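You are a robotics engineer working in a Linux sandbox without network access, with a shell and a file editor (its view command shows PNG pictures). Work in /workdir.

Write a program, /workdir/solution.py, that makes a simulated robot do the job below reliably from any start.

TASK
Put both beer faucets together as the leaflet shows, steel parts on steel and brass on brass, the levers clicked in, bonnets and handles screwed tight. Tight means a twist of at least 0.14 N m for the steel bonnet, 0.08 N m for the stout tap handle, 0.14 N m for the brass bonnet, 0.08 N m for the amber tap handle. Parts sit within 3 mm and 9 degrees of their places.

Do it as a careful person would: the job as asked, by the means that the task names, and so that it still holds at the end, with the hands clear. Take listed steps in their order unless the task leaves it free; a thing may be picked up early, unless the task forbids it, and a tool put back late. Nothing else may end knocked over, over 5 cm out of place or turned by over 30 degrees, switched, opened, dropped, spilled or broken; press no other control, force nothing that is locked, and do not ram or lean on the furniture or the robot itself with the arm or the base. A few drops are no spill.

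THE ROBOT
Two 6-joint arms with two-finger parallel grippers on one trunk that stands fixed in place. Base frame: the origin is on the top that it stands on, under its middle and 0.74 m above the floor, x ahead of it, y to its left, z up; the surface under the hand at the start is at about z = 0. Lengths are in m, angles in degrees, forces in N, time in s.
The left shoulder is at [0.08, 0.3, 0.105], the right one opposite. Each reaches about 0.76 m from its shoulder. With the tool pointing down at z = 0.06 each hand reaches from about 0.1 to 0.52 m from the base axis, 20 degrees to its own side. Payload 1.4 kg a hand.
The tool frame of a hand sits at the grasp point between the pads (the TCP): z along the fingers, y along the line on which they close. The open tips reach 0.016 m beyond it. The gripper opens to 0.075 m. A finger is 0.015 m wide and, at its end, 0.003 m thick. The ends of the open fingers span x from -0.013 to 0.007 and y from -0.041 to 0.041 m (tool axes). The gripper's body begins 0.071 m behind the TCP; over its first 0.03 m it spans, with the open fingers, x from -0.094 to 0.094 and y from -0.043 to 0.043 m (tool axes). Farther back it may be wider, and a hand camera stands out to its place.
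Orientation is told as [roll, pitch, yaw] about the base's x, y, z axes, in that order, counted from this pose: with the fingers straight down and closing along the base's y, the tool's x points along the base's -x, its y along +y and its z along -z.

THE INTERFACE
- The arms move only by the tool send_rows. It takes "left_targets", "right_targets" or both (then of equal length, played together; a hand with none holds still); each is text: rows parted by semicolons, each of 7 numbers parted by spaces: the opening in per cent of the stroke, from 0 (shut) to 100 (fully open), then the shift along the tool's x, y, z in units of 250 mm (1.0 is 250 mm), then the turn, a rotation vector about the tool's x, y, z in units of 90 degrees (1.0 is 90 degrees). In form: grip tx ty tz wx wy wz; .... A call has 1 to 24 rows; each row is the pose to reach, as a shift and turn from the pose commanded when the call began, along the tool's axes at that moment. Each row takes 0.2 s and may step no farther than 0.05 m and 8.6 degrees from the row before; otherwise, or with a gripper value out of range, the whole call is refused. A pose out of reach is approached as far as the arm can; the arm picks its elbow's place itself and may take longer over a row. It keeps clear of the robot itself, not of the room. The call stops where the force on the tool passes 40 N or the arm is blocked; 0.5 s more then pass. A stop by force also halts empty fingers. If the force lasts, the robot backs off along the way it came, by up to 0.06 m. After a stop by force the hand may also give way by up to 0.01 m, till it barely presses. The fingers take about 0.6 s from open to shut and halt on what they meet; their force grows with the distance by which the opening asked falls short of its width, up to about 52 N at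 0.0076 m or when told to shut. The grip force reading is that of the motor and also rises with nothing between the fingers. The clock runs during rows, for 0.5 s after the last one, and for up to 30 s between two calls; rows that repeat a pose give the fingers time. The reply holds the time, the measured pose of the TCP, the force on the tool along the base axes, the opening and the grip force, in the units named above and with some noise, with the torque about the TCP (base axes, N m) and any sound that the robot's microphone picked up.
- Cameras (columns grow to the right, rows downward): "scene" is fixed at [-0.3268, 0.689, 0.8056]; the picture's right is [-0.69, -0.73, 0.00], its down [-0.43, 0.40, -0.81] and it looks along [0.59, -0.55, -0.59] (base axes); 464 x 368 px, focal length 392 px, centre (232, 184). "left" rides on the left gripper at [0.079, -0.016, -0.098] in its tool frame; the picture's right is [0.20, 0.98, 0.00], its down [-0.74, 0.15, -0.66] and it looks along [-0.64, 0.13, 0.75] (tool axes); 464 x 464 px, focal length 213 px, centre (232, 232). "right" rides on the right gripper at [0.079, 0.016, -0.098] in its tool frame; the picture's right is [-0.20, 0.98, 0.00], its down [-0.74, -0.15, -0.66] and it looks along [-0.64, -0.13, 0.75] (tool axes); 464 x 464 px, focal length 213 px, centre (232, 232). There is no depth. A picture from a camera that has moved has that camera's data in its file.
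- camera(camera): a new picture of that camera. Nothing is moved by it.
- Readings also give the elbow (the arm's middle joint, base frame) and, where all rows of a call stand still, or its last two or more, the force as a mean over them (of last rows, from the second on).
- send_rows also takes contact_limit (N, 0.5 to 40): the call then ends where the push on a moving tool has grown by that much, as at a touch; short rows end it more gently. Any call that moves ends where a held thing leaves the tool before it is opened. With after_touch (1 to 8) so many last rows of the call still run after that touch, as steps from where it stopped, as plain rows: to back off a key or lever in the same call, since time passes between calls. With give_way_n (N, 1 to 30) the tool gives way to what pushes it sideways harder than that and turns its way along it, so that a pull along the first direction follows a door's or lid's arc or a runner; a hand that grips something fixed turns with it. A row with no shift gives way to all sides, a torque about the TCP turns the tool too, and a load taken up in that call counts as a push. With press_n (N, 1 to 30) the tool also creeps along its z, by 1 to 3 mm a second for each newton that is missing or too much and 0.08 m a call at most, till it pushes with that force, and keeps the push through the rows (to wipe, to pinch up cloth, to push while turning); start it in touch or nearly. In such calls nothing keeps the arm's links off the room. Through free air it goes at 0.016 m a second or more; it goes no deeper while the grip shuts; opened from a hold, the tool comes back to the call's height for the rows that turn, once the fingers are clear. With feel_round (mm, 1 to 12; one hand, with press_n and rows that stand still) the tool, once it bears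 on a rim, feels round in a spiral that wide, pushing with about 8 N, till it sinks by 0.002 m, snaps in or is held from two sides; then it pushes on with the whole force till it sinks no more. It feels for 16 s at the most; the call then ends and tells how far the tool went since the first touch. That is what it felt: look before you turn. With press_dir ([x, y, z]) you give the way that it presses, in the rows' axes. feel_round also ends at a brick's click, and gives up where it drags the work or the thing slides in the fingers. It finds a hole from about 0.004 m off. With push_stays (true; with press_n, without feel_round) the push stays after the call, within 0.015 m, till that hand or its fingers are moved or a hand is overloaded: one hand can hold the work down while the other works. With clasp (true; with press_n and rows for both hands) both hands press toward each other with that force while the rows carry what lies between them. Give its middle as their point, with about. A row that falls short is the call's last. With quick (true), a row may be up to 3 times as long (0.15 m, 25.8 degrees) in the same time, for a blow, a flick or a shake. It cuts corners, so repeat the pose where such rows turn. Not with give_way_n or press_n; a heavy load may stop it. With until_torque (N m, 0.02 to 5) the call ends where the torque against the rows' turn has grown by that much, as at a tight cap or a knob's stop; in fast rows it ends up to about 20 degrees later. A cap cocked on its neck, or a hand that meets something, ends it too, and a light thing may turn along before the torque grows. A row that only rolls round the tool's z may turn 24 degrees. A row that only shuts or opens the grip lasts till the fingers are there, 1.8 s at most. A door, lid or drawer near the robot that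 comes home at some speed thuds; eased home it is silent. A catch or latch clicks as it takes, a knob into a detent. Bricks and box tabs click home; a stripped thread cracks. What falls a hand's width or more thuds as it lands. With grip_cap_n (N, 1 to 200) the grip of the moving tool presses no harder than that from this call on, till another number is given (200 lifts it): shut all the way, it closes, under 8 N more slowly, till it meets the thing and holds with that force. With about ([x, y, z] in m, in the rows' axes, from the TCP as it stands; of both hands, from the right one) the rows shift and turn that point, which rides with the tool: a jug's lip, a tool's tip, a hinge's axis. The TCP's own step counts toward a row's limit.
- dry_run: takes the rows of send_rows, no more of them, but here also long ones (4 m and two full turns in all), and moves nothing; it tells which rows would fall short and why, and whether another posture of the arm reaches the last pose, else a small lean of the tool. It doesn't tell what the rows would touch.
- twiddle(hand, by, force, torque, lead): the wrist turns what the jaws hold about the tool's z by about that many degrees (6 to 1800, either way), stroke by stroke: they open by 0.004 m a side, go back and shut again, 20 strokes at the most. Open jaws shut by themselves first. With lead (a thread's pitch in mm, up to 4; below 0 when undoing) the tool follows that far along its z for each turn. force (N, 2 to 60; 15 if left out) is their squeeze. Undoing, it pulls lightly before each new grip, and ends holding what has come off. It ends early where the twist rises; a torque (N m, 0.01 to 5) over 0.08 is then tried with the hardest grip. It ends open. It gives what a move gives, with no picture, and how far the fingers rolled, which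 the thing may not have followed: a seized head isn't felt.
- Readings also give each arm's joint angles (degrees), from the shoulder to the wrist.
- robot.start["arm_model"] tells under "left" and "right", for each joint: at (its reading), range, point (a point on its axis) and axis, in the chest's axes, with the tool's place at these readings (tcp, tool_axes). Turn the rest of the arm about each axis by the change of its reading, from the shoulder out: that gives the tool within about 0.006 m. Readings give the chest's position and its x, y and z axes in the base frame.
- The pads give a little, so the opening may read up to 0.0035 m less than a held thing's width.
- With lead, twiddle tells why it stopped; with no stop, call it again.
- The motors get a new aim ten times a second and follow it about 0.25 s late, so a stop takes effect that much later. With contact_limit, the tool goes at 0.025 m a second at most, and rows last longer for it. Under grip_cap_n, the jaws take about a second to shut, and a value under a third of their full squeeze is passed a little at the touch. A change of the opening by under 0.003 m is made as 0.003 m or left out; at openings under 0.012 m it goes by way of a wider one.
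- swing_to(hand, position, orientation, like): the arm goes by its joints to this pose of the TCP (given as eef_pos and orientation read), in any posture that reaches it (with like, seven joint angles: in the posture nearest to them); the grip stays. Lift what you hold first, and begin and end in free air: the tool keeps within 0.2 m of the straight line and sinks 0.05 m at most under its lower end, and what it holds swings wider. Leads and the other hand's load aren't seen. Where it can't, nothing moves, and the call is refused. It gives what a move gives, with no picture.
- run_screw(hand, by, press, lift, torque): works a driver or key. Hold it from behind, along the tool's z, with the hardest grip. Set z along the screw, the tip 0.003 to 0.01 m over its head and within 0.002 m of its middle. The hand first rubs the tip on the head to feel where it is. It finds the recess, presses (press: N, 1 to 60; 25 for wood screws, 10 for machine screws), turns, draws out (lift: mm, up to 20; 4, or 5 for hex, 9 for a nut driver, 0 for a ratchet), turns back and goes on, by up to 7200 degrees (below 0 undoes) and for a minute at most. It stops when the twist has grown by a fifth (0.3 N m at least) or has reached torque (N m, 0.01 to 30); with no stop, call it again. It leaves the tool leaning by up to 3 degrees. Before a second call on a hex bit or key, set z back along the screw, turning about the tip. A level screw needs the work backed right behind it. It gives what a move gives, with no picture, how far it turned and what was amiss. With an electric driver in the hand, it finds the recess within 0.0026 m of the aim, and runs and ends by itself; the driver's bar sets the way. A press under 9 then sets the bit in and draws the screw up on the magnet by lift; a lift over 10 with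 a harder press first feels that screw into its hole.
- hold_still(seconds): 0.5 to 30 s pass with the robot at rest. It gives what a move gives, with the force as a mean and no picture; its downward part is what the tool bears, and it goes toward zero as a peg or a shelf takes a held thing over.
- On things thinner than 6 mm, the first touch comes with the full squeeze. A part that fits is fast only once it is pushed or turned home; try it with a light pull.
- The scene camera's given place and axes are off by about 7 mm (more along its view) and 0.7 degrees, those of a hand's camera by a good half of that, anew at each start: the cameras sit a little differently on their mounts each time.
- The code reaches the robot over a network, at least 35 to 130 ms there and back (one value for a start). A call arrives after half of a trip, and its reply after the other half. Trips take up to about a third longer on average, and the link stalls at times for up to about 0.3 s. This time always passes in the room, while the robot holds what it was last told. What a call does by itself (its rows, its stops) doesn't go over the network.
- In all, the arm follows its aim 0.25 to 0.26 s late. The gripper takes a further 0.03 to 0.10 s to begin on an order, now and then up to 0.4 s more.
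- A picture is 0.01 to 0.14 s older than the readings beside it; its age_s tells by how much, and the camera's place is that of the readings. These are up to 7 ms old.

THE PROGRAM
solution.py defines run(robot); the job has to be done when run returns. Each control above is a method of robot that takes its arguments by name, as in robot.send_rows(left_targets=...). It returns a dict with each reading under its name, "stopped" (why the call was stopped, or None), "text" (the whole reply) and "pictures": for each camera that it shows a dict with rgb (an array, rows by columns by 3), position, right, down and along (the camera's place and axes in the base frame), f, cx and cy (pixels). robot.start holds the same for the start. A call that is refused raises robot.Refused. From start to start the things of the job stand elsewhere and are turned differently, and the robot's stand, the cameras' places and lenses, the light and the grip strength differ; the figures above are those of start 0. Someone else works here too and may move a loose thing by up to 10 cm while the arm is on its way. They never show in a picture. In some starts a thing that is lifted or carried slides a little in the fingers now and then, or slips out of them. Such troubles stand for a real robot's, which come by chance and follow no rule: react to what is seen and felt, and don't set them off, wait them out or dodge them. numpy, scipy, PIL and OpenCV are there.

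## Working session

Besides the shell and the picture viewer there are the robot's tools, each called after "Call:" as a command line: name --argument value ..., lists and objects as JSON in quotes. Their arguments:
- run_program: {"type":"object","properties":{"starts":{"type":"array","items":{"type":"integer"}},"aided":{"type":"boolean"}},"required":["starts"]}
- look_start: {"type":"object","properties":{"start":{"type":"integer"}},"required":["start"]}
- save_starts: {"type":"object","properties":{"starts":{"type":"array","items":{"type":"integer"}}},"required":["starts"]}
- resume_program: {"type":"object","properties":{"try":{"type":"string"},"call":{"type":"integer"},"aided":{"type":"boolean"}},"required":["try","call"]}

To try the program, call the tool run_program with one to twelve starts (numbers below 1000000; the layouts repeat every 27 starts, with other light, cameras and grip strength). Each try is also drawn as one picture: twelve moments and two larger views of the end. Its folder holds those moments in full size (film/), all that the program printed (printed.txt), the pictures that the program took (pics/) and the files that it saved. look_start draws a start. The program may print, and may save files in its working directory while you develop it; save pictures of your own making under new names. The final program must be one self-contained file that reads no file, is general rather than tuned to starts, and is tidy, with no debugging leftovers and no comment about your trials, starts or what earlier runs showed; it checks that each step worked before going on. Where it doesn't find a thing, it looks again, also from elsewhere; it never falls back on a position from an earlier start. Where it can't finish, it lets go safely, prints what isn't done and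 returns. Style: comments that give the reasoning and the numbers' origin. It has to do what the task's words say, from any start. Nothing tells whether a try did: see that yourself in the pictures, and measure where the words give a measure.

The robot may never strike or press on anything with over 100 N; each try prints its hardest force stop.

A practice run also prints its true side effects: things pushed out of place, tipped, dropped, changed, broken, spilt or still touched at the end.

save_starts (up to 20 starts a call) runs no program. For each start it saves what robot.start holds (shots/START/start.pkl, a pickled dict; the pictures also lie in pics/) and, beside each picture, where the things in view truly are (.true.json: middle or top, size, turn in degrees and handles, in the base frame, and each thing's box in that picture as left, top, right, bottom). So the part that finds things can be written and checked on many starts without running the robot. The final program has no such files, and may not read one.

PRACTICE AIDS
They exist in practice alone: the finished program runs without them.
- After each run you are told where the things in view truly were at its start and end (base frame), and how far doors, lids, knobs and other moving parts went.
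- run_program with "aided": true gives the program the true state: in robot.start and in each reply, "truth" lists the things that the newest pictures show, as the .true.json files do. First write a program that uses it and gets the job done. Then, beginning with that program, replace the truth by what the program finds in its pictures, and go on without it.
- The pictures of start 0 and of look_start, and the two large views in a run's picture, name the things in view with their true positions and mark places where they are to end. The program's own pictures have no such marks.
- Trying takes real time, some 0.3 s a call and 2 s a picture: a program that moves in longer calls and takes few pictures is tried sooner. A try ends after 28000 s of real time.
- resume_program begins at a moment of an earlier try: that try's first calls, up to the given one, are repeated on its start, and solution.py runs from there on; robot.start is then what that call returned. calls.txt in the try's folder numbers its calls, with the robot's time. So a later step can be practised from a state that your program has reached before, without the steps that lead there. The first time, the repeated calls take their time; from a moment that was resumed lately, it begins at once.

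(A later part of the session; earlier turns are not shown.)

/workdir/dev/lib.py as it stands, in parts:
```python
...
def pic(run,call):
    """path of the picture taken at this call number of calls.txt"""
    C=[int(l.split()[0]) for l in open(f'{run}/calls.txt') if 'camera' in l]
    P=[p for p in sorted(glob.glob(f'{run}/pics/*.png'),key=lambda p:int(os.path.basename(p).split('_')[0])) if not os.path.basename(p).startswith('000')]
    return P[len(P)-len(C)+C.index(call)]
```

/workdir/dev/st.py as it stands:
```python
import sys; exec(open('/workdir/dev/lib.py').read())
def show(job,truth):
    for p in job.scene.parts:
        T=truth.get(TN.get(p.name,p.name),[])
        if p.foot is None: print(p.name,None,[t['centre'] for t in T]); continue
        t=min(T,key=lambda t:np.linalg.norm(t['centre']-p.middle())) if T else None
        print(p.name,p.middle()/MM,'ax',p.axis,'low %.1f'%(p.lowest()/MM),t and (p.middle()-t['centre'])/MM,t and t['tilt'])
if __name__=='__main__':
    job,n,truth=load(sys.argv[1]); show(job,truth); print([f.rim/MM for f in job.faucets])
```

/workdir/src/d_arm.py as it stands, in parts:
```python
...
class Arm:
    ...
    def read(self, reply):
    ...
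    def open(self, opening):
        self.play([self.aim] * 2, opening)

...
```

```bash
cd /workdir; cat src/h_plan.py src/c_shapes.py; cat runs/062_start11/log.txt | cut -c1-220 | head -80; cat dev/x7.py
```

```text
# ======================================================================================
# Holds, and which of them lead from where a part lies to its place on a faucet
# ======================================================================================

TIP_CORNERS = np.array([(5.6, 0, 15.6), (-7, 0, 15.6)]) * MM  # as the table feels them
FACINGS = np.arange(-180, 180, 7.5) * DEG
LIFT = 45 * MM  # from a part on the table up to where the arm may travel
RAISE = 15 * MM  # so much of that way is straight up in any case


class Hold:
    """How a part sits in the jaws: its foot in the tool frame, and the lean that stands it up."""

    def __init__(self, foot, lean, bank=0.0):
        self.foot, self.lean, self.bank = foot, lean, bank
        self.axis = tool_axes(0, lean, bank)[2]

    @staticmethod
    def on(arm, foot, axis, centred=True):
        """The hold of a hand on a part in this pose. Closing jaws centre it and turn it square."""
        tcp, axes = arm.pose()
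        foot, axis = np.array([foot - tcp, axis]) @ axes * [1, not centred, 1]
        return Hold(foot, np.arctan2(-axis[0], -axis[2]), np.arcsin(axis[1]))

    @staticmethod
    def from_end(lean, gap):
        """The fingers reach down a part till `gap` above its foot."""
        hold = Hold(np.array([-0.7 + 4 * np.sin(lean), 0, 15.6]) * MM, lean)
        return Hold(hold.foot + (hold.gap() - gap) * hold.axis, lean)

    @staticmethod
    def from_side(lean, height, depth):
        """The fingers cross a part at this height and reach `depth` past its axis."""
        hold = Hold(TIP_CORNERS.mean(0), lean)
        across = np.sign(lean) * np.array([-np.cos(lean), 0, np.sin(lean)])
        beyond = ((TIP_CORNERS - hold.foot) @ across).max()
        return Hold(hold.foot + (beyond - depth) * across - height * hold.axis, lean)

    def slid(self, way):
        return Hold(self.foot + way * self.axis, self.lean, self.bank)

    def gap(self):
        return ((TIP_CORNERS - self.foot) @ self.axis).min()

    def tool(self, foot, facing, frame=np.eye(3)):
        """The tool's pose with the part's foot there and its axis along the frame's z."""
        axes = frame @ tool_axes(facing, self.lean, self.bank)
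        tcp = foot - axes @ self.foot
        return tcp, np.broadcast_to(axes, tcp.shape + (3,))

    def part_pose(self, arm):
        tcp, axes = arm.pose()
        return tcp + axes @ self.foot, axes @ self.axis

    def balls(self, shape):
        if shape.length < 0.03:
            return np.array([[*(self.foot + shape.length / 2 * self.axis),
                              np.hypot(shape.radius, shape.length / 2) - 1 * MM]])
        heights = np.linspace(3 * MM, shape.length - 4 * MM, 9)
        return np.c_[self.foot + heights[:, None] * self.axis, shape.radius_at(heights)]


class Fitting:
    """How a kind of part goes on. Heights are of its foot, in mm above the neck's rim.

    top: what it has to clear; mouth: where it catches if it is off centre; end: how far it
    goes in by itself; home: where it belongs. `force` is the grip that carries it.
    """

    def __init__(self, top, mouth, end, home, force):
        self.top, self.mouth, self.end, self.home = np.array([top, mouth, end, home]) * MM
        self.force = force


STEM = 35.4  # the top of a lever that is clicked in
FITTINGS = {SEAT: Fitting(0, 0, -3.1, -25.4, 25), LEVER: Fitting(0, 0, -12.5, -25.4, 40),
            CUP: Fitting(STEM, STEM, -3.1, -7.5, 25), BONNET: Fitting(STEM, STEM - 13, -4, -8, 25),
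            COLLAR: Fitting(STEM, STEM, 9.3, 9.3, 25), HANDLE: Fitting(STEM, STEM, 27.7, 23.3, 40)}
RING_GAP = 3.1 * MM  # a ring stands out this far under the fingertips


class Faucet:
    def __init__(self, metal, beer, rim):
        self.metal, self.beer, self.rim = metal, beer, rim

    def at(self, height):
        return self.rim + np.multiply.outer(height, UP)


class Pick:
    """A way to take a part: by this arm with this hold, from this side of it."""

    def __init__(self, arm, hold, spin, width, opening, way_out, merit):
        self.arm, self.hold, self.spin, self.merit = arm, hold, spin, merit
        self.width, self.opening, self.way_out = width, opening, way_out

    def tool(self, part):
        return self.hold.tool(part.foot, self.spin, part_frame(part.axis))


def part_frame(axis):
    """Axes with z along a part; where it lies, x points down."""
    if axis[2] > 0.7:
        return from_rotvec(np.cross(UP, axis))
    down = unit(axis * axis[2] - UP)
    return np.stack([down, np.cross(axis, down), axis], 1)


def holds_for(part):
    """Holds that the table allows, each with its spins, the part's width there and a merit.

    The camera on one side and the gripper's body on the other let the tool lean from -28 to
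    38 degrees over the table.
    """
    shape = part.shape
    if part.axis[2] > 0.7:
        # At the necks the wrist's range asks for some 22 degrees.
        return [(Hold.from_end(lean * DEG, RING_GAP), FACINGS, 2 * shape.radius, -abs(lean - 22) / 80)
                for lean in (22, 29, 36, 12, 0, -12, -22)]
    # A lever by its stem, a handle near its middle: lower down, the fingers would meet the faucet.
    height, depth = {LEVER: (38 * MM, 3.8 * MM), HANDLE: (55 * MM, 7.5 * MM)}.get(
        shape, (shape.length / 2, 4 * MM))
    heights = height + np.array([0, 8, -8, 16, -16])[:1 + 2 * part.is_rod + 2 * (shape is HANDLE)] * MM
    spins = np.array([0, -8, 8, -16, 16, -24, 24]) * DEG
    return [(Hold.from_side(lean * DEG, at, depth), spins + np.pi * (lean < 0),
             2 * shape.radius_at(at), -abs(abs(lean) - 64) / 200 - abs(at - height) / (80 * MM))
            for lean in (64, 72, 81, 90, 102, 115, -64, -77, -90, -102, -115) for at in heights]


class Planner:
    def __init__(self, scene):
        self.scene, self.room = scene, scene.room
        self.spurned = {side: np.zeros((0, 6)) for side in scene.arms}  # postures that failed

    def spurn(self, arm, tcp, axes):
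        self.spurned[arm.side] = np.r_[self.spurned[arm.side], [arm.motors_for(tcp, axes)]]

    def is_spurned(self, arm, motors):
        return (abs(motors[..., None, :] - self.spurned[arm.side]).max(-1) < 4 * DEG).any(-1)

    def comfort(self, arm, tcps, axes, opening, ignore=()):
        """How well (up to 1; under 0: not at all) the arm can take each row of tool poses."""
        motors = arm.motors_for(tcps, axes)
        merit = np.minimum((joint_room(motors) - 2.5 * DEG) / (12 * DEG), 1).min(-1)
        merit[self.is_spurned(arm, motors).any(-1)] = -1
        usable = merit > 0
        gaps = self.room.clearance(arm, motors[usable].reshape(-1, 6), opening, NO_LOAD, ignore, True)
        gaps = gaps.reshape(-1, motors.shape[-2]).min(-1)
        # Near the ends of the wrist's sway, small moves of the tool take large ones of the joints.
        sway = abs(motors[usable, :, 4] - np.pi / 2).max(-1)
        merit[usable] = np.minimum(merit[usable], gaps / (6 * MM)) * (1 - (sway / 1.6)**2)
        return merit

    def at_faucet(self, arm, hold, faucet, heights, opening, ignore=()):
        """The comfort of each of FACINGS, with the held part's foot at these heights."""
        tcps, axes = hold.tool(faucet.at(np.array(heights)), FACINGS[:, None])
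        return self.comfort(arm, tcps, axes, opening, ignore)

    def ways_on(self, arm, hold, part, faucet, width):
        fitting = FITTINGS[part.shape]
        heights = fitting.top + 15 * MM, fitting.end + 4 * MM
        return self.at_faucet(arm, hold, faucet, heights, width + 8 * MM, [part.name])

    def picks(self, part, arms, faucet=None, ignore=(), known=None):
        """Ways to take a part, best first; with a faucet, only those that bring it there."""
        picks, known = [], {} if known is None else known
        for (hold, spins, width, merit), arm in itertools.product(holds_for(part), arms):
            key = arm.side, hold.lean, *hold.foot
            if faucet and key not in known:
                known[key] = self.ways_on(arm, hold, part, faucet, width).max() if hold.lean > 0 else -1
            onward = known[key] if faucet else 1
            if onward <= 0:
                continue
            outward = (part.middle() - arm_foot(arm.side)) * [1, 1, 0]
            # Close to its own foot the hand has no room straight up; far out it sees poorly.
            way_out = LIFT * (UP + unit(outward) * (np.linalg.norm(outward) < 0.15))
            merit -= max(np.linalg.norm(outward) - 0.35, 0) * 2
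            tcps, axes = hold.tool(part.foot, spins[:, None], part_frame(part.axis))
            for slack, way, cost in ((13 * MM, way_out, 0), (7 * MM, way_out, 0.25),
                                     (10 * MM, 1.5 * RAISE * UP, 0.35)):
                path = tcps + np.array([0 * UP, RAISE * UP, way])
                comfort = self.comfort(arm, path, np.broadcast_to(axes, path.shape + (3,)),
                                       width + slack, [part.name, *ignore])
                worth = (np.sqrt(np.maximum(comfort, 0) * onward) + merit - cost
                         - (part.axis[2] < 0.7) * abs(np.sin(spins)))
                picks += [Pick(arm, hold, spins[k], width, width + slack, way, worth[k])
                          for k in np.flatnonzero(comfort > 0)]
        return sorted(picks, key=lambda pick: -pick.merit)

    def resting_places(self, arm, part, hold, opening, faucet):
        """Poses on the bare mat, best first, that a held part can be brought to.

        With a faucet, only those from which it can then be taken straight there.
        """
        spots, known = TABLE_SPOTS[::7], {}
        free = self.room.distance(spots, [part.name], 0.1) - part.is_rod * part.shape.length / 2
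        away = level_distance(spots, arm_foot(arm.side))
        merit = (np.minimum(free, 0.06) - 0.3 * abs(away - 0.24)
                 - 0.05 * level_distance(spots, arm.pose()[0]))
        usable = (free > 0.025) & (spots[:, 0] > 0.08) & (abs(spots[:, 1]) < 0.42)
        for spot in spots[usable][np.argsort(-merit[usable])][:40]:
            outward = azimuth(spot - arm_foot(arm.side))
            for yaw in outward + np.array([0, 30, -30, 60, -60, 90, -90, 120, -120]) * DEG:
                ghost = part.lying(*resting_pose(part, spot, yaw))
                spin = np.pi * (hold.lean < 0) if part.is_rod else yaw
                tcp, axes = hold.tool(ghost.foot, spin, part_frame(ghost.axis))
                if (self.comfort(arm, tcp + np.array([[[0], [LIFT]]]) * UP, np.array([[axes] * 2]),
                                 opening, [part.name])[0] > 0.25
                        and (not faucet or any(onward.merit > 0.4 for onward in self.picks(
                            ghost, self.scene.arms.values(), faucet, known=known)[:1]))):
                    yield ghost.foot, ghost.axis, spin


def resting_pose(part, spot, yaw):
    """Foot and axis of a part that rests on the mat, a rod with its top toward `yaw`."""
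    if not part.is_rod:
        return spot * [1, 1, 0], UP
    # A lever rests on its ball and its top end, a handle on its ferrule and its belly.
    slope, height = (-4.2 * DEG, 8.8 * MM) if part.shape is LEVER else (3 * DEG, 9 * MM)
    axis = heading(yaw) * np.cos(slope) + UP * np.sin(slope)
    return spot * [1, 1, 0] + height * UP - part.shape.length / 2 * heading(yaw), axis


# ======================================================================================
# The parts are all turned on a lathe. A shape is its profile: (height, radius) corners in
# mm from the end that goes down, measured from close pictures.
# ======================================================================================

class Shape:
    def __init__(self, profile, creases=()):
        self.profile = np.array(profile, float) * MM
        self.creases = np.array(creases, float).reshape(-1, 2) * MM  # circles on the top face
        self.length, self.radius = self.profile.max(0)

    def radius_at(self, height):
        return np.interp(height, *self.profile.T)

    def covers(self, points, margin=0.0):
        """Whether points in the shape's frame lie inside it."""
        return ((np.hypot(points[..., 0], points[..., 1]) < self.radius_at(points[..., 2]) + margin)
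                & (points[..., 2] > -margin) & (points[..., 2] < self.length + margin))

    def edges(self, eye, spacing):
        """The outline, and the creases in view, seen from a point in the shape's frame."""
        off_axis, toward = np.hypot(eye[0], eye[1]) + 1e-9, azimuth(eye)
        heights, radii = self.profile.T
        slopes = np.diff(radii) / np.diff(heights)
        # Each band between two corners faces the eye within this angle to either side.
        facing = np.arccos(np.clip((radii[1:] + slopes * (eye[2] - heights[1:])) / off_axis, -1, 1))
        facing = np.r_[np.pi * (eye[2] < 0), facing, np.pi * (eye[2] > self.length)]
        parts = []

        def arc(height, radius, low, high):
            count = round((high - low) * radius / spacing)
            angles = low + (high - low) * (np.arange(count) + 0.5) / max(count, 1)
            out = heading(toward + np.r_[angles, -angles])
            parts.append(Edges(radius * out + height * UP, np.cross(UP, out), out))

        for k, (height, radius) in enumerate(self.profile):
            if k in (0, len(slopes)) or slopes[k] < slopes[k - 1]:
                arc(height, radius, *sorted(facing[k:k + 2]))
            if k < len(slopes) and 0 < facing[k + 1] < np.pi:
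                for out in heading(toward + np.array([-1, 1]) * facing[k + 1]):
                    a, b = radii[k:k + 2, None] * out + heights[k:k + 2, None] * UP
                    if np.linalg.norm(b - a) > spacing / 2:
                        parts.append(Edges.line(a, b, out, 0, spacing))
        edges = Edges.join(parts)
        # Where the profile narrows again, the part hides some of its own outline.
        way = unit(eye - edges.points)[:, None] * np.arange(2, 30, 2)[:, None] * MM
        parts = [edges[~self.covers(edges.points[:, None] + way, -0.2 * MM).any(1)]]
        for height, radius in self.creases if eye[2] > self.length else ():
            arc(height, radius, 0, np.pi)
        return Edges.join(parts)

    def horizon(self, eye, up, spacing):
        """The outline that a mirroring part shows: its lower sides only mirror the mat."""
        if up[2] > 0.9:
            out = heading(np.linspace(0, 2 * np.pi, round(2 * np.pi * self.radius / spacing))[1:])
            return Edges((self.radius - 0.4 * MM) * out + (self.length - 0.4 * MM) * UP,
                         np.cross(UP, out), out)
        heights = np.linspace(0, self.length, round(self.length / spacing) + 2)
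        radii = self.radius_at(heights)
        around = heading(azimuth(up) + np.linspace(-np.pi, np.pi, 49))
        points = radii[:, None, None] * around + heights[:, None, None] * UP
        normals = unit(around - np.gradient(radii, heights)[:, None, None] * UP)
        to_eye = unit(eye - points)
        facing = (normals * to_eye).sum(-1)
        rise = 2 * facing * (normals @ up) - to_eye @ up  # of the mirrored ray
        rows, columns = np.nonzero((rise[:, 1:] * rise[:, :-1] < 0) & (facing[:, 1:] > 0.15))
        share = rise[rows, columns] / (rise[rows, columns] - rise[rows, columns + 1])
        step = points[rows, columns + 1] - points[rows, columns]
        meridian = np.cross(normals[rows, columns], unit(step))
        parts = [Edges(points[rows, columns] + share[:, None] * step, meridian,
                       unit(step) * np.sign(rise[rows, columns])[:, None])]
        for end, out in ((0, -UP), (-1, UP)):
            lit = (rise[end] > 0.3) & (facing[end] > 0.15) & (np.arange(49) % 3 == 0)
            parts.append(Edges(points[end, lit], np.cross(UP, around[lit]), out))
        return Edges.join(parts)


def ring(height, radius, chamfer, creases):
    return Shape([(0, radius - chamfer), (chamfer, radius), (height - chamfer, radius),
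                  (height, radius - chamfer)], creases)


def ball(middle, radius, first, last):
    return [(middle - radius * np.cos(angle), radius * np.sin(angle))
            for angle in np.linspace(first, last, 8) * DEG]


SEAT = ring(9.0, 8.3, 0.8, [(7.3, 4.4)])
CUP = ring(11.0, 8.3, 0.8, [(9.5, 5.1)])
COLLAR = ring(14.0, 8.5, 0.8, [(13.0, 5.1)])
BONNET = ring(17.0, 15.5, 1.2, [(17.0, 5.8)])
LEVER = Shape([(0, 2.85), (6.8, 3.4), *ball(13.8, 7.75, 38, 132), (20.1, 4.6), (47.5, 4.6),
               (48, 4.35), (60.2, 4.35), (60.8, 3.7)])
HANDLE = Shape([(0, 7.8), (15, 7.8), (15.5, 8.75), (55, 11.65), (75, 13.05), (88, 13.85),
                (94, 13.95), (98, 12.9), (101.5, 10.3), (104, 5.5)])
===== 2 lever steel call 281 t 437.0
steel lever right lean 64 merit 0.41 
refit steel lever [-1.52  1.21  1.72] [0.82 0.81]
refit steel lever [ 0.87 -0.97 -1.34] [0.82 0.81 0.85]
felt -0.8 seen 0.1
hold [-0.39  0.   -0.58] [0.41]
  true hold [ -9.08 -11.96   0.61] tilt 93/94
  true over [-5.87 -7.93 -0.8 ] tilt 0/1
   314 trace glide w7.7 [ -7.65 -11.33  42.07] f53 ([0.235, 0.009, 0.16], 2, -126.0) 
   315 settle hover w7.7 [ -8.51 -12.38  42.07] f53 ([0.234, 0.008, 0.16], 2, -126.0) 
   316 settle hover w7.7 [ -8.25 -10.49  43.97] f53 ([0.235, 0.009, 0.162], 1, -126.0) 
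   317 settle hover w7.7 [-8.53 -8.91 48.1 ] f52 ([0.235, 0.011, 0.166], 1, -126.0) 
   318 settle hover w7.7 [ -8.23 -10.31  47.9 ] f52 ([0.234, 0.01, 0.166], 1, -126.0) 
   319 trace glide w7.8 [ -7.85 -10.77  31.29] f53 ([0.235, 0.01, 0.149], 0, -129.0) 
sink [0. 0.] [ -0.73  -0.35 -12.53]
   320 trace glide w7.8 [ -8.01 -11.37  30.25] f52 ([0.235, 0.01, 0.149], 1, -129.0) 
sink [0. 0.] [ -0.69  -0.44 -13.4 ]
   321 follow relax w7.8 [ -8.09 -11.33  30.3 ] f52 ([0.235, 0.01, 0.149], 1, -129.0) 
   322 open back_off w17.8 [ -8.23 -11.23  30.3 ] f52 ([0.235, 0.009, 0.149], 1, -129.0) 
   323 trace glide w17.8 [-29.31 -39.18  47.44] f52 ([0.235, 0.009, 0.149], 1, -129.0) 
   326 follow travel w55.8 [-13.43 -17.41  77.27] f53 ([0.235, 0.009, 0.149], 1, -129.0) 
   328 trace glide w55.8 [-3.5  -3.32 35.02] f53 ([0.235, 0.009, 0.149], 1, -129.0) 
   329 settle regrip w55.8 [-2.86 -3.19 35.35] f53 ([0.235, 0.009, 0.149], 1, -129.0) 
   330 settle regrip w55.8 [-2.43 -3.64 35.56] f52 ([0.235, 0.009, 0.149], 1, -129.0) 
   331 settle regrip w55.8 [-2.82 -4.26 35.96] f53 ([0.235, 0.009, 0.149], 1, -129.0) 
   332 trace stroke w55.8 [ 0.07 -4.9  35.47] f98 ([0.235, 0.009, 0.149], 1, -129.0) 
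   333 shut click w7.9 [ 0.44 -4.56 35.52] f98 ([0.235, 0.01, 0.149], 1, -128.0) 
   334 open click w55.5 [ 0.51 -4.2  35.49] f98 ([0.235, 0.01, 0.149], 1, -128.0) 
   335 trace stroke w55.5 [-4.   -0.07 35.97] f7 ([0.235, 0.01, 0.149], 1, -128.0) 
   336 settle click w55.5 [-4.66 -0.4  34.99] f7 ([0.235, 0.01, 0.149], 1, -128.0) 
   337 shut take_hold w7.8 [-4.66 -0.4  34.99] f7 ([0.235, 0.01, 0.149], 1, -129.0) 
   338 click fit w7.8 [-4.91  0.09 30.47] f8 ([0.235, 0.01, 0.145], 1, -129.0) 
push 8 [ -0.4   -0.1  -18.15] 
   339 click fit w7.8 [-5.16 -0.28 28.74] f8 ([0.235, 0.011, 0.144], 1, -129.0) 
push 12 [ -0.8   -0.72 -19.9 ] 
   340 click fit w7.8 [-5.41 -0.7  27.56] f8 ([0.235, 0.011, 0.143], 1, -129.0) 
push 15 [ -1.12  -1.25 -21.07] 
   341 click fit w7.8 [-5.88 -1.05 19.9 ] f8 ([0.235, 0.011, 0.136], 2, -129.0) snap
push 18 [ -2.17  -2.53 -28.77] snap
   342 follow relax w7.8 [-4.22  0.22 21.8 ] f8 ([0.235, 0.011, 0.136], 2, -129.0) 
   343 follow relax w7.8 [-4.12  0.39 22.18] f8 ([0.235, 0.011, 0.136], 2, -129.0) 
   344 open back_off w23.8 [-4.1   0.41 22.25] f8 ([0.235, 0.01, 0.136], 1, -129.0) 
   345 trace glide w23.8 [-12.42   0.51  59.83] f8 ([0.235, 0.01, 0.136], 1, -129.0) 
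  done [0.235, 0.01, 0.136] 1 [-5.44 -7.91 -0.1 ]
CK 3 346
TR=[None]
_play=Arm.play
def play(arm,aims,opening=None,**k):
    w=_play(arm,aims,opening,**k)
    if TR[0]:
        name,f=TR[0]; r=arm.robot; t=[t for t in r.seen if t['name']==name]
        log('  ',r.n,sys._getframe(1).f_code.co_name,sys._getframe(2).f_code.co_name,'w%.1f'%(arm.width/MM),(arm.pose()[0]-f.rim)/MM,'f%.0f'%(azimuth(-arm.pose()[1][:,0])/DEG),*[(t['centre'],t['tilt'],t['yaw']) for t in t],arm.heard[-1])
    return w
Arm.play=play
_lower=Job.lower
def lower(job,faucet,facing):
    job.scene.robot.camera(camera='scene'); job.hands.arm.look(); TR[0]=(job.hands.part.name,faucet); return _lower(job,faucet,facing)
Job.lower=lower
def rec(job,t): TR[0]=None; [snap(a.look(),'mis'+a.name) for a in job.arms.values()]; raise Halt
Job.recover=rec
_steps=steps
def steps(job,first): _steps(job,first,first+1)
```

```bash
cd /workdir; ls runs/061_start11 runs/061_start11/film | head -80; grep -n -A22 "===== 2 lever" runs/061_start11/log.txt | cut -c1-200 | head -60; grep -n -A26 "===== 2 lever" runs/061_start3/log.txt | cut -c1-200 | head -60; cat dev/r1.py
```

```text
runs/061_start11:
0214_hold.pkl
0214_hold.png
0219_over.pkl
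0219_over.png
0240_done.png
0261_hold.pkl
0261_hold.png
0266_over.pkl
0266_over.png
0281_done.png
0305_hold.pkl
0305_hold.png
0311_over.pkl
0311_over.png
calls.txt
ck0.pkl
ck1.pkl
ck2.pkl
film
film.png
log.txt
mis337.pkl
mis365.pkl
mis400.pkl
mis470.pkl
mis511.pkl
mis551.pkl
pics
printed.txt
solution.py

runs/061_start11/film:
00_0s.png
01_38s.png
02_64s.png
03_109s.png
04_142s.png
05_199s.png
06_251s.png
07_369s.png
08_461s.png
09_634s.png
10_746s.png
11_847s.png
38:===== 2 lever steel call 281 t 437.0
39-steel lever right lean 64 merit 0.41 
40-refit steel lever [-0.99  0.94  1.71] [0.82 0.81]
41-refit steel lever [ 0.47 -0.97 -1.22] [0.81 0.82 0.82]
42-felt -0.3 seen 0.3
43-hold [-0.    0.   -0.25] [0.41]
44-  true hold [ -8.4  -12.59   1.14] tilt 93/94
45-  true over [-5.89 -7.84 -0.53] tilt 1/1
46-sink [0. 0.] [-0.46 -0.34 -8.5 ]
47-sink [0. 0.] [ 1.69 -0.16 -9.34]
48-shake [  0.64   0.54 -11.8 ]
49-MISHAP 337 the steel lever has left its faucet | take_hold < click < fit < insist 
50-refit first cup [-0.04  0.21  0.07] [0.65 0.52 0.58]
51-find steel lever 0.50 [277.16   2.6   25.02] [-0.65  0.76 -0.06]
52-steel lever right lean 64 merit 0.45 
53-refit steel lever [ 0.62  1.26 -2.27] [nan nan]
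54-MISHAP 365 the steel lever isn't where it was seen | inspect < take < fetch < place 
55-refit brass lever [-0.82  0.12  1.6 ] [0.7  0.72 0.84 0.92]
56-find steel lever 0.45 [488.79 249.49   6.98] [ 0.32 -0.95  0.02]
57-steel lever left lean 81 merit 0.43 
58-refit steel lever [ 19.66 -57.52   1.41] [0. 0.]
59-MISHAP 400 the steel lever isn't where it was seen | inspect < take < fetch < place 
60-find steel lever 0.30 [ 45.64 331.61   8.83] [0.07 1.   0.02]
47:===== 2 lever steel call 292 t 462.7
48-steel lever right lean 64 merit 0.57 
49-refit steel lever [ 0.52 -2.17  2.24] [0.8  0.75]
50-refit steel lever [ 0.53  0.91 -0.21] [0.78 0.76 0.8 ]
51-hold [0.18 0.   0.09] [0.38]
52-  true hold [-1.95 -1.6   2.17] tilt 91/90
53-  true over [-4.13 -1.71  0.98] tilt 1/1
54-sink [0. 0.] [ 0.14  0.82 -8.36]
55-sink [0. 0.] [ 2.36  0.22 -9.63]
56-shake [  1.1    0.82 -10.42]
57-MISHAP 344 the steel lever has left its faucet | take_hold < click < fit < insist 
58-find second cup 0.67 [440.04  -9.95   0.52] [0. 0. 1.]
59-find steel lever 0.37 [ 27.58 255.33  12.11] [-0.   -1.   -0.06]
60-steel lever 
61-refit steel lever [ 5.05  7.42 -0.84] [0.38 0.  ]
62-MISHAP 368 the steel lever isn't where it was seen | inspect < make_room < fetch < place 
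63-find steel lever 0.42 [335.78 390.17  17.66] [ 0.11  0.99 -0.02]
64-steel lever left lean 81 merit 0.91 
65-refit steel lever [ 6.47 60.44 -1.37] [0. 0.]
66-MISHAP 405 the steel lever isn't where it was seen | inspect < take < fetch < place 
67-find steel lever 0.31 [358.45 141.58  14.99] [-0.99  0.12  0.  ]
68-steel lever 
69-refit steel lever [-59.08   5.88  -1.77] [0.12 0.24]
70-MISHAP 444 the steel lever isn't where it was seen | inspect < make_room < fetch < place 
71-refit stout handle [ 0.98 -2.16 -0.72] [0.6  0.52]
72-refit steel collar [1.35 0.46 1.39] [0.76 0.93 0.7 ]
73-find steel lever 0.18 [ 40.37 386.3   10.41] [ 1.    0.06 -0.06]
import traceback
STEPS=[(k,i) for k in('seat','lever','cup','bonnet','collar','handle') for i in(0,1)]
def h_hold(h,view,hold,tag='hold'):
    r=h.scene.robot; f,a=hold.part_pose(h.arm); mid=f+a*h.part.shape.length/2; t=true_of(r,h.part,mid); name=f'{r.n:04d}_{tag}'
    overlay(view,[(h.part.shape,*h.hold.part_pose(h.arm)),(h.part.shape,f,a)],name,*((120,2) if h.part.is_rod else (40,6)))
    v=copy.copy(view); v.rgb=v.rgb.astype(np.uint8); dump((v,h.part,h.hold,hold,h.arm.pose(),t),name+'.pkl')
    if t: log('  true',tag,(mid-t['centre'])/MM,'tilt %.0f/%d'%(np.arccos(a[2])/DEG,t['tilt']))
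def h_over(job,faucet):
    h=job.hands; h_hold(h,job.scene.look(h.arm),h.hold,'over')
class Halt(Exception): pass
def h_straight(job,part,views,f,a):
    r=job.scene.robot; t=true_of(r,part,part.middle())
    for k,v in enumerate(views): overlay(v,[(part.shape,part.foot,UP),(part.shape,f,a)],f'{r.n:04d}_straight{k}',120,2)
    if t: log('  true straight',t['centre'],t['tilt'],t['yaw'])
def h_watch(h,views,hold):
    r=h.scene.robot; f,a=hold.part_pose(h.arm); mid=f+a*h.part.shape.length/2; t=true_of(r,h.part,mid); name=f'{r.n:04d}_watch'
    for k,v in enumerate(views): overlay(v,[(h.part.shape,*h.hold.part_pose(h.arm)),(h.part.shape,f,a)],name+str(k),120,2)
    vs=[v.showing(v.rgb.astype(np.uint8)) for v in views]; dump((vs,h.part,h.hold,hold,h.arm.pose(),t),name+'.pkl')
    if t: log('  true watch',(mid-t['centre'])/MM,'tilt %.0f/%d'%(np.arccos(a[2])/DEG,t['tilt']))
def h_mishap(job,trouble):
    r=job.scene.robot; log('MISHAP',r.n,trouble,'|',' < '.join(f.name for f in traceback.extract_tb(trouble.__traceback__)[::-1][:4]),''.join(job.arms[1].heard[-3:]+job.arms[-1].heard[-3:]))
    dump((job,r.n,r.truth),f'mis{r.n}.pkl')
def rel(job,part):
    r=job.scene.robot; T={t['name']:t for t in r.seen}; h=T.get(TN.get(part.name,part.name)); l=T.get(part.faucet.metal+' lever')
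    return h and (l and round(h['yaw']-l['yaw'])%360,h['yaw'],h['tilt'],h['centre'])
def h_twist(job,part): log('   rel',rel(job,part))
_tighten=Job.tighten
def tighten(job,part): h_twist(job,part); return _tighten(job,part)
Job.tighten=tighten
HOOKS.update(twist=h_twist,hold=h_hold,over=h_over,straight=h_straight,watch=h_watch,mishap=h_mishap)
def steps(job,first=0,last=12):
    r=job.scene.robot
    for n,(kind,i) in list(enumerate(STEPS))[first:last]:
        f=job.faucets[i]; log('=====',n,kind,f.metal,'call',r.n,'t',r.last['time'])
        if n==max(first,6): r.camera(camera='scene')
        try:
            if not job.insist(job.fit,kind,f): log('GAVE UP'); print('GAVE UP',n); return
        except Halt: return
        except Exception: traceback.print_exc(); log(traceback.format_exc()); return
        p=job.part_for(kind,f); a=min(job.arms.values(),key=lambda a:level_distance(a.pose()[0],f.rim)); snap(a.look(),f'{r.n:04d}_done'); t=true_of(r,p,p.middle())
        if t: log('  done',t['centre'],t['tilt'],(p.middle()-t['centre'])/MM)
        dump((job,r.n,r.truth),f'ck{n+1}.pkl'); log('CK',n+1,r.n)
    if last<12: return
    for f in job.faucets: job.insist(job.finish,f)
    for a in job.arms.values(): job.room.park(a)
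    log('END',r.n,r.last['time'])
def run(robot):
    job=Job(Proxy(robot)); job.look_over(); job.scene.calibration.sightings=[]; r=job.scene.robot
    dump((job,r.n,r.truth),'ck0.pkl'); log('CK',0,r.n,[p.name for p in job.scene.parts if p.foot is None]); steps(job)
```

```bash
cd /workdir; grep -h -A14 "===== [23] lever" runs/05[68]*/log.txt runs/061*/log.txt | grep -E "=====|sink|shake|true over|Mishap" | cut -c1-140 | head -120; sed -n 300,345p runs/061_start11/calls.txt | cut -c1-200
```

```text
===== 2 lever steel call 275 t 441.9
  true over [-2.79  2.46 -0.47] tilt 1/2
sink [0. 0.] [ -0.19   0.45 -11.64]
sink [0. 0.] [ -0.41   0.39 -12.47]
===== 3 lever brass call 351 t 561.9
  true over [0.58 1.32 0.35] tilt 1/1
sink [0. 0.] [ 0.67 -0.31 -8.67]
sink [0. 0.] [  1.9   -0.95 -11.07]
===== 4 cup steel call 398 t 643.3
===== 2 lever steel call 337 t 572.4
===== 2 lever steel call 305 t 485.0
  true over [-3.92 -0.24  1.14] tilt 1/2
sink [0. 0.] [ -1.05  -0.09 -11.82]
sink [0. 0.] [ -1.45  -0.18 -13.73]
===== 3 lever brass call 351 t 551.1
  true over [-2.64 -0.89  0.44] tilt 1/1
sink [0. 0.] [ -1.14   0.16 -11.49]
sink [0. 0.] [ -1.2    0.01 -15.06]
===== 4 cup steel call 404 t 634.2
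===== 2 lever steel call 260 t 404.6
  true over [ 3.36 -9.13 -2.87] tilt 1/4
sink [0. 0.] [  0.33  -0.48 -11.25]
sink [0. 0.] [  0.67  -0.77 -11.6 ]
===== 2 lever steel call 468 t 738.7
  true over [-5.5   1.59 -2.33] tilt 0/1
sink [0. 0.] [ -1.11  -1.51 -12.8 ]
sink [0. 0.] [ -0.43  -1.18 -14.09]
===== 3 lever brass call 555 t 876.0
  true over [-4.62  0.37 -0.21] tilt 1/2
sink [0. 0.] [  0.04  -0.2  -11.37]
===== 2 lever steel call 297 t 478.2
  true over [-2.73 -0.09  0.66] tilt 0/0
sink [0. 0.] [ -0.52  -0.38 -11.33]
sink [0. 0.] [ -0.51  -0.26 -13.29]
===== 3 lever brass call 355 t 566.8
  true over [-2.12 -0.53 -0.55] tilt 1/0
sink [0. 0.] [ -1.37   0.02 -10.93]
sink [0. 0.] [ -0.77   0.01 -13.2 ]
===== 2 lever steel call 756 t 983.2
  true over [ 6.6  -9.   -0.85] tilt 1/1
sink [0. 0.] [ 0.76 -0.6  -8.56]
sink [0. 0.] [  1.84  -0.7  -10.07]
shake [  0.22   0.05 -13.8 ]
===== 3 lever brass call 814 t 1074.0
===== 2 lever steel call 364 t 595.1
  true over [ 4.15 -0.66 -1.7 ] tilt 1/1
sink [0. 0.] [ -0.74   0.7  -13.06]
sink [0. 0.] [ -0.13   0.4  -13.29]
===== 3 lever brass call 434 t 714.3
  true over [ 2.8  -4.28  1.33] tilt 0/1
sink [0. 0.] [ 1.16 -0.62 -9.04]
sink [0. 0.] [  1.83  -0.52 -10.54]
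===== 2 lever steel call 405 t 646.4
  true over [-1.34 -2.53 -0.43] tilt 0/1
sink [0. 0.] [-0.45 -0.11 -8.33]
sink [0. 0.] [  0.55  -0.28 -10.06]
shake [ -0.4    0.72 -12.15]
===== 3 lever brass call 467 t 749.4
  true over [-2.99 -3.48 -0.57] tilt 0/0
sink [0. 0.] [ -1.04   0.13 -10.83]
===== 2 lever steel call 277 t 446.0
  true over [-3.77  1.04 -0.23] tilt 0/1
sink [0. 0.] [ -1.46  -0.22 -11.3 ]
sink [0. 0.] [ -1.12  -0.49 -12.21]
===== 3 lever brass call 365 t 577.0
  true over [-1.96  0.78  0.19] tilt 0/3
sink [0. 0.] [ -1.64   0.61 -10.15]
===== 2 lever steel call 261 t 412.7
  true over [-8.12  3.85 -3.22] tilt 0/1
sink [0. 0.] [ -1.22   0.83 -10.14]
===== 3 lever brass call 351 t 545.3
  true over [-6.57  3.78 -0.41] tilt 1/0
sink [0. 0.] [ -1.62   0.96 -11.9 ]
sink [0. 0.] [ -1.26   0.87 -13.63]
===== 2 lever steel call 281 t 437.0
  true over [-5.89 -7.84 -0.53] tilt 1/1
sink [0. 0.] [-0.46 -0.34 -8.5 ]
sink [0. 0.] [ 1.69 -0.16 -9.34]
shake [  0.64   0.54 -11.8 ]
===== 2 lever steel call 260 t 408.5
  true over [3.24 2.72 1.28] tilt 1/1
sink [0. 0.] [ -1.14   0.26 -10.76]
sink [0. 0.] [ -0.84   0.29 -13.94]
===== 3 lever brass call 321 t 509.1
  true over [4.74 0.91 0.53] tilt 1/2
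sink [0. 0.] [-0.   -0.08 -9.67]
sink [0. 0.] [  0.87  -0.62 -11.24]
===== 2 lever steel call 269 t 419.6
  true over [-9.28  2.11 -2.27] tilt 1/2
sink [0. 0.] [-1.22 -1.11 -9.93]
===== 3 lever brass call 360 t 559.9
  true over [-8.14  1.22  0.39] tilt 1/1
sink [0. 0.] [ -0.52   1.03 -11.21]
sink [0. 0.] [  0.28   0.45 -12.7 ]
===== 2 lever steel call 292 t 462.7
  true over [-4.13 -1.71  0.98] tilt 1/1
sink [0. 0.] [ 0.14  0.82 -8.36]
sink [0. 0.] [ 2.36  0.22 -9.63]
shake [  1.1    0.82 -10.42]
===== 2 lever steel call 284 t 439.8
  true over [-4.72  2.32 -0.62] tilt 1/1
sink [0. 0.] [ 0.42 -0.06 -8.52]
sink [0. 0.] [ 1.85  0.36 -9.11]
shake [  0.14   0.07 -11.23]
===== 3 lever brass call 343 t 531.0
  true over [-1.63  1.89  0.02] tilt 1/2
sink [0. 0.] [ -0.61   0.39 -11.12]
300 464.9 s send_rows
301 467.1 s send_rows
302 468.7 s send_rows
303 470.1 s send_rows
304 472.2 s send_rows
305 472.3 s camera
306 472.4 s dry_run
307 472.5 s dry_run
308 477.9 s send_rows
309 479.5 s send_rows
310 479.5 s dry_run
311 479.6 s camera
312 480.8 s send_rows
313 483.0 s send_rows
314 485.1 s send_rows
315 487.3 s send_rows
316 489.5 s send_rows
317 491.6 s send_rows
318 493.8 s send_rows
319 496.0 s send_rows
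320 497.4 s send_rows
321 499.5 s send_rows
322 500.7 s send_rows
323 501.9 s send_rows
324 503.8 s send_rows
325 503.9 s dry_run
326 504.0 s dry_run
327 506.0 s send_rows
328 506.1 s dry_run
329 509.0 s send_rows
330 511.4 s send_rows
331 515.5 s send_rows
332 516.9 s send_rows
333 520.9 s send_rows
334 523.1 s send_rows
335 524.0 s send_rows
336 525.2 s send_rows
337 527.2 s send_rows
338 527.2 s dry_run
339 530.4 s send_rows
340 530.5 s dry_run
341 532.9 s send_rows
342 533.0 s camera
343 533.1 s dry_run
344 534.7 s send_rows
345 534.7 s camera
```

```bash
cd /workdir; ls runs/061_start11/pics | tail -60 | tr '\n' ' '; echo; ls runs/061_start3/pics | grep png | tail -40 | tr '\n' ' '; cat dev/crop.py dev/lib.py; sed -n 318,346p runs/061_start3/calls.txt | tr '\n' ';'
```

```text
584_left.json 584_left.png 589_right.json 589_right.png 592_right.json 592_right.png 598_left.json 598_left.png 601_left.json 601_left.png 604_left.json 604_left.png 607_left.json 607_left.png 610_left.json 610_left.png 613_left.json 613_left.png 616_left.json 616_left.png 619_left.json 619_left.png 622_left.json 622_left.png 625_left.json 625_left.png 628_left.json 628_left.png 631_left.json 631_left.png 634_left.json 634_left.png 637_left.json 637_left.png 640_left.json 640_left.png 643_left.json 643_left.png 646_left.json 646_left.png 649_left.json 649_left.png 652_left.json 652_left.png 656_left.json 656_left.png 659_left.json 659_left.png 662_left.json 662_left.png 665_left.json 665_left.png 668_left.json 668_left.png 671_left.json 671_left.png 674_left.json 674_left.png 677_left.json 677_left.png 
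752_left.png 755_left.png 758_left.png 761_left.png 764_left.png 767_left.png 770_left.png 773_left.png 777_left.png 781_left.png 784_left.png 787_left.png 790_left.png 793_left.png 796_left.png 799_left.png 802_left.png 805_left.png 808_left.png 811_left.png 814_left.png 817_left.png 820_left.png 823_left.png 826_left.png 829_left.png 832_left.png 835_left.png 838_left.png 841_left.png 844_left.png 847_left.png 853_right.png 857_right.png 862_left.png 865_left.png 868_left.png 871_left.png 874_left.png 879_right.png # crop.py rundir x y z [n] [from to]: nearest views of a point (by told camera poses)
import sys,glob,json,cv2,numpy as np
d=sys.argv[1]; P=np.array(sys.argv[2:5],float)/1e3; n=int(sys.argv[5]) if len(sys.argv)>5 else 6; lo,hi=map(int,sys.argv[6:8]) if len(sys.argv)>7 else (0,9999); L=[]
for f in glob.glob(d+'/pics/*t.json'):
    if not lo<=int(f.split('/')[-1].split('_')[0])<=hi: continue
    j=json.load(open(f)); j=j.get('camera',j) if isinstance(j.get('camera'),dict) else j
    v=P-j['position']; z=v@j['along']; u=232+213*np.array([v@j['right'],v@j['down']])/z
    if z>0 and (u>25).all() and u[0]<440 and u[1]<300: L.append((np.linalg.norm(v),f,u,z))
ims=[]
for _,f,u,z in sorted(L,key=lambda a:a[0])[:n]:
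    s=320/(213*0.13/z); im=cv2.warpAffine(cv2.imread(f[:-4]+'png'),np.array([[s,0,160-s*u[0]],[0,s,160-s*u[1]]]),(320,320),flags=cv2.INTER_CUBIC); cv2.putText(im,f.split('/')[-1][:-5],(3,12),0,0.45,(255,255,0)); ims.append(im)
ims+=[0*ims[0]]*(-len(ims)%4)
cv2.imwrite('/workdir/tmp/m.png',np.vstack([np.hstack(ims[k:k+4]) for k in range(0,len(ims),4)]))
import glob,sys
sys.path.insert(0,'/workdir/dev')
for _f in sorted(glob.glob('/workdir/src/*.py'))+['/workdir/dev/h.py']: exec(compile(open(_f).read(),_f,'exec'))
import plot
if 'Job' not in globals():
    class Job: pass
def use(f): exec(compile(open('/workdir/dev/'+f).read().split('\nif __name__')[0].split('\n',1)[1],f,'exec'),globals())
def ld(k,name='sur'):
    job,n,truth=load(f'/workdir/ck/{name}_{k}.pkl'); job.truth=truth
    for v in getattr(job,'views',[]): v.rgb=v.rgb.astype(np.float32)
    return job
import json
def viewof(job,path,width=0.075):
    sc=job.scene; d=json.load(open(path[:-4]+'.json')); d['rgb']=cv2.imread(path)[...,::-1]; v=View(d); side=1 if 'left' in os.path.basename(path) else -1
    p,a=camera_mount(side); ax=v.axes@a.T; v.motors=inverse(side,v.place-ax@p,ax); v.side=side; v.trail=np.zeros(6); v.opening=width
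    v.postures={s:(v.motors if s==side else o.motors,width) for s,o in sc.arms.items()}
    return sc.prepare(v)
def panel(v,part,name,half=30,z=6):
    c=v.pixels(part.middle()); M=np.array([[z,0,z*(half-c[0])],[0,z,z*(half-c[1])]]); out=[]
    for im in (v.rgb[...,::-1],np.dstack([255*part.share(v.paints)*(1-0.5*v.blocked)]*3)):
        im=cv2.warpAffine(im.astype(np.float32),M,(2*half*z,)*2,flags=cv2.INTER_CUBIC).clip(0,255).astype(np.uint8).copy(); axes=axes_about(part.axis); e=part.outline(v,part.foot,axes).moved(part.foot,axes)
        for a in v.pixels(e.points)@M[:,:2].T+M[:,2]: cv2.circle(im,tuple((a*16).astype(int)),14,(0,0,255),-1,cv2.LINE_AA,4)
        out.append(im)
    return np.vstack(out)
def pic(run,call):
    """path of the picture taken at this call number of calls.txt"""
    C=[int(l.split()[0]) for l in open(f'{run}/calls.txt') if 'camera' in l]
    P=[p for p in sorted(glob.glob(f'{run}/pics/*.png'),key=lambda p:int(os.path.basename(p).split('_')[0])) if not os.path.basename(p).startswith('000')]
    return P[len(P)-len(C)+C.index(call)]
318 495.1 s send_rows;319 497.3 s send_rows;320 499.5 s send_rows;321 501.7 s send_rows;322 503.9 s send_rows;323 506.0 s send_rows;324 508.0 s send_rows;325 509.4 s send_rows;326 511.6 s send_rows;327 512.8 s send_rows;328 514.0 s send_rows;329 516.0 s send_rows;330 516.1 s dry_run;331 516.2 s dry_run;332 518.2 s send_rows;333 518.2 s dry_run;334 521.2 s send_rows;335 523.4 s send_rows;336 525.8 s send_rows;337 530.0 s send_rows;338 531.3 s send_rows;339 535.3 s send_rows;340 537.5 s send_rows;341 539.7 s send_rows;342 540.7 s send_rows;343 541.9 s send_rows;344 543.8 s send_rows;345 544.0 s dry_run;346 547.3 s send_rows;
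```

```bash
cd /workdir; sed -n 322,348p runs/062_start11/calls.txt | tr '\n' ';'; echo; cat > tmp/a.py <<'E'
exec(open('/workdir/dev/lib.py').read())
for run,c in (('runs/061_start11',342),('runs/061_start11',345),('runs/061_start3',349),('runs/061_start3',352)):
    try: print(pic(run,c))
    except Exception as e: print(e)
E
python3 tmp/a.py; sed -n 346,362p runs/061_start3/calls.txt | tr '\n' ';'; python3 dev/st.py runs/061_start3/mis344.pkl | head -30
```

```text
322 495.5 s send_rows;323 497.5 s send_rows;324 497.6 s dry_run;325 497.7 s dry_run;326 499.6 s send_rows;327 499.7 s dry_run;328 502.7 s send_rows;329 504.8 s send_rows;330 507.0 s send_rows;331 509.2 s send_rows;332 511.6 s send_rows;333 515.7 s send_rows;334 516.9 s send_rows;335 521.0 s send_rows;336 523.1 s send_rows;337 525.5 s send_rows;338 526.9 s send_rows;339 528.2 s send_rows;340 529.6 s send_rows;341 531.0 s send_rows;342 532.3 s send_rows;343 533.3 s send_rows;344 534.5 s send_rows;345 536.4 s send_rows;346 536.5 s camera;
runs/061_start11/pics/384_left.png
runs/061_start11/pics/387_left.png
runs/061_start3/pics/390_left.png
runs/061_start3/pics/393_left.png
346 547.3 s send_rows;347 547.5 s dry_run;348 549.9 s send_rows;349 549.9 s camera;350 550.1 s dry_run;351 551.7 s send_rows;352 551.8 s camera;353 552.0 s dry_run;354 556.6 s send_rows;355 556.6 s camera;356 556.8 s dry_run;357 561.6 s send_rows;358 561.7 s camera;359 561.9 s dry_run;360 563.6 s send_rows;361 563.7 s camera;362 570.4 s dry_run;amber handle [ 238.07 -387.04   13.23] ax [-0.91 -0.42  0.03] low 0.5 [-4.93 -0.04  2.23] 88
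stout handle [330.02 131.8   10.85] ax [ 0.97 -0.25  0.05] low -1.1 [-2.98 -1.2  -1.15] 87
brass bonnet [240.6  305.22   9.41] ax [-0.  0.  1.] low 0.9 [-2.4  -1.78  0.41] 0
brass lever [186.12 126.93   7.6 ] ax [-0.8  -0.6  -0.06] low 0.8 [-2.88 -1.07  0.6 ] 94
brass collar [ 181.57 -218.41    8.1 ] ax [-0.  0.  1.] low 1.1 [-3.43 -1.41  1.1 ] 0
first cup [ 103.45 -219.52    7.57] ax [ 0. -0.  1.] low 2.1 [-4.55 -0.52  1.57] 0
second cup None [[0.108, -0.219, 0.006], [0.444, -0.008, 0.006]]
steel bonnet [ 483.13 -117.13    8.18] ax [-0.  0.  1.] low -0.3 [-3.87 -1.13 -0.82] 0
steel lever [232.49   9.31 148.8 ] ax [0. 0. 1.] low 118.4 [-7.51 -9.69  8.8 ] 33
first seat [ 232.06 -110.69  110.  ] ax [0. 0. 1.] low 105.5 [-2.94 -0.69  0.  ] 0
second seat [232.49   9.31 110.  ] ax [0. 0. 1.] low 105.5 [-2.51 -0.69  0.  ] 0
steel collar [285.4  225.78   7.08] ax [ 0. -0.  1.] low 0.1 [-2.6  -1.22  0.08] 0
[array([232.49,   9.31, 130.9 ]), array([ 232.06, -110.69,  130.9 ])]
```

```bash
cd /workdir; python3 dev/st.py runs/061_start11/mis337.pkl | grep -i "steel lever\|array"; python3 dev/crop.py runs/061_start3 235 10 140 8 385 430; cp tmp/m.png tmp/m3.png; python3 dev/crop.py runs/061_start11 240 15 140 8 380 430
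```

```text
steel lever [229.56   2.09 148.8 ] ax [0. 0. 1.] low 118.4 [-32.44 -33.91 128.8 ] 94
[array([229.56,   2.09, 130.9 ]), array([ 227.06, -117.88,  130.9 ])]
```

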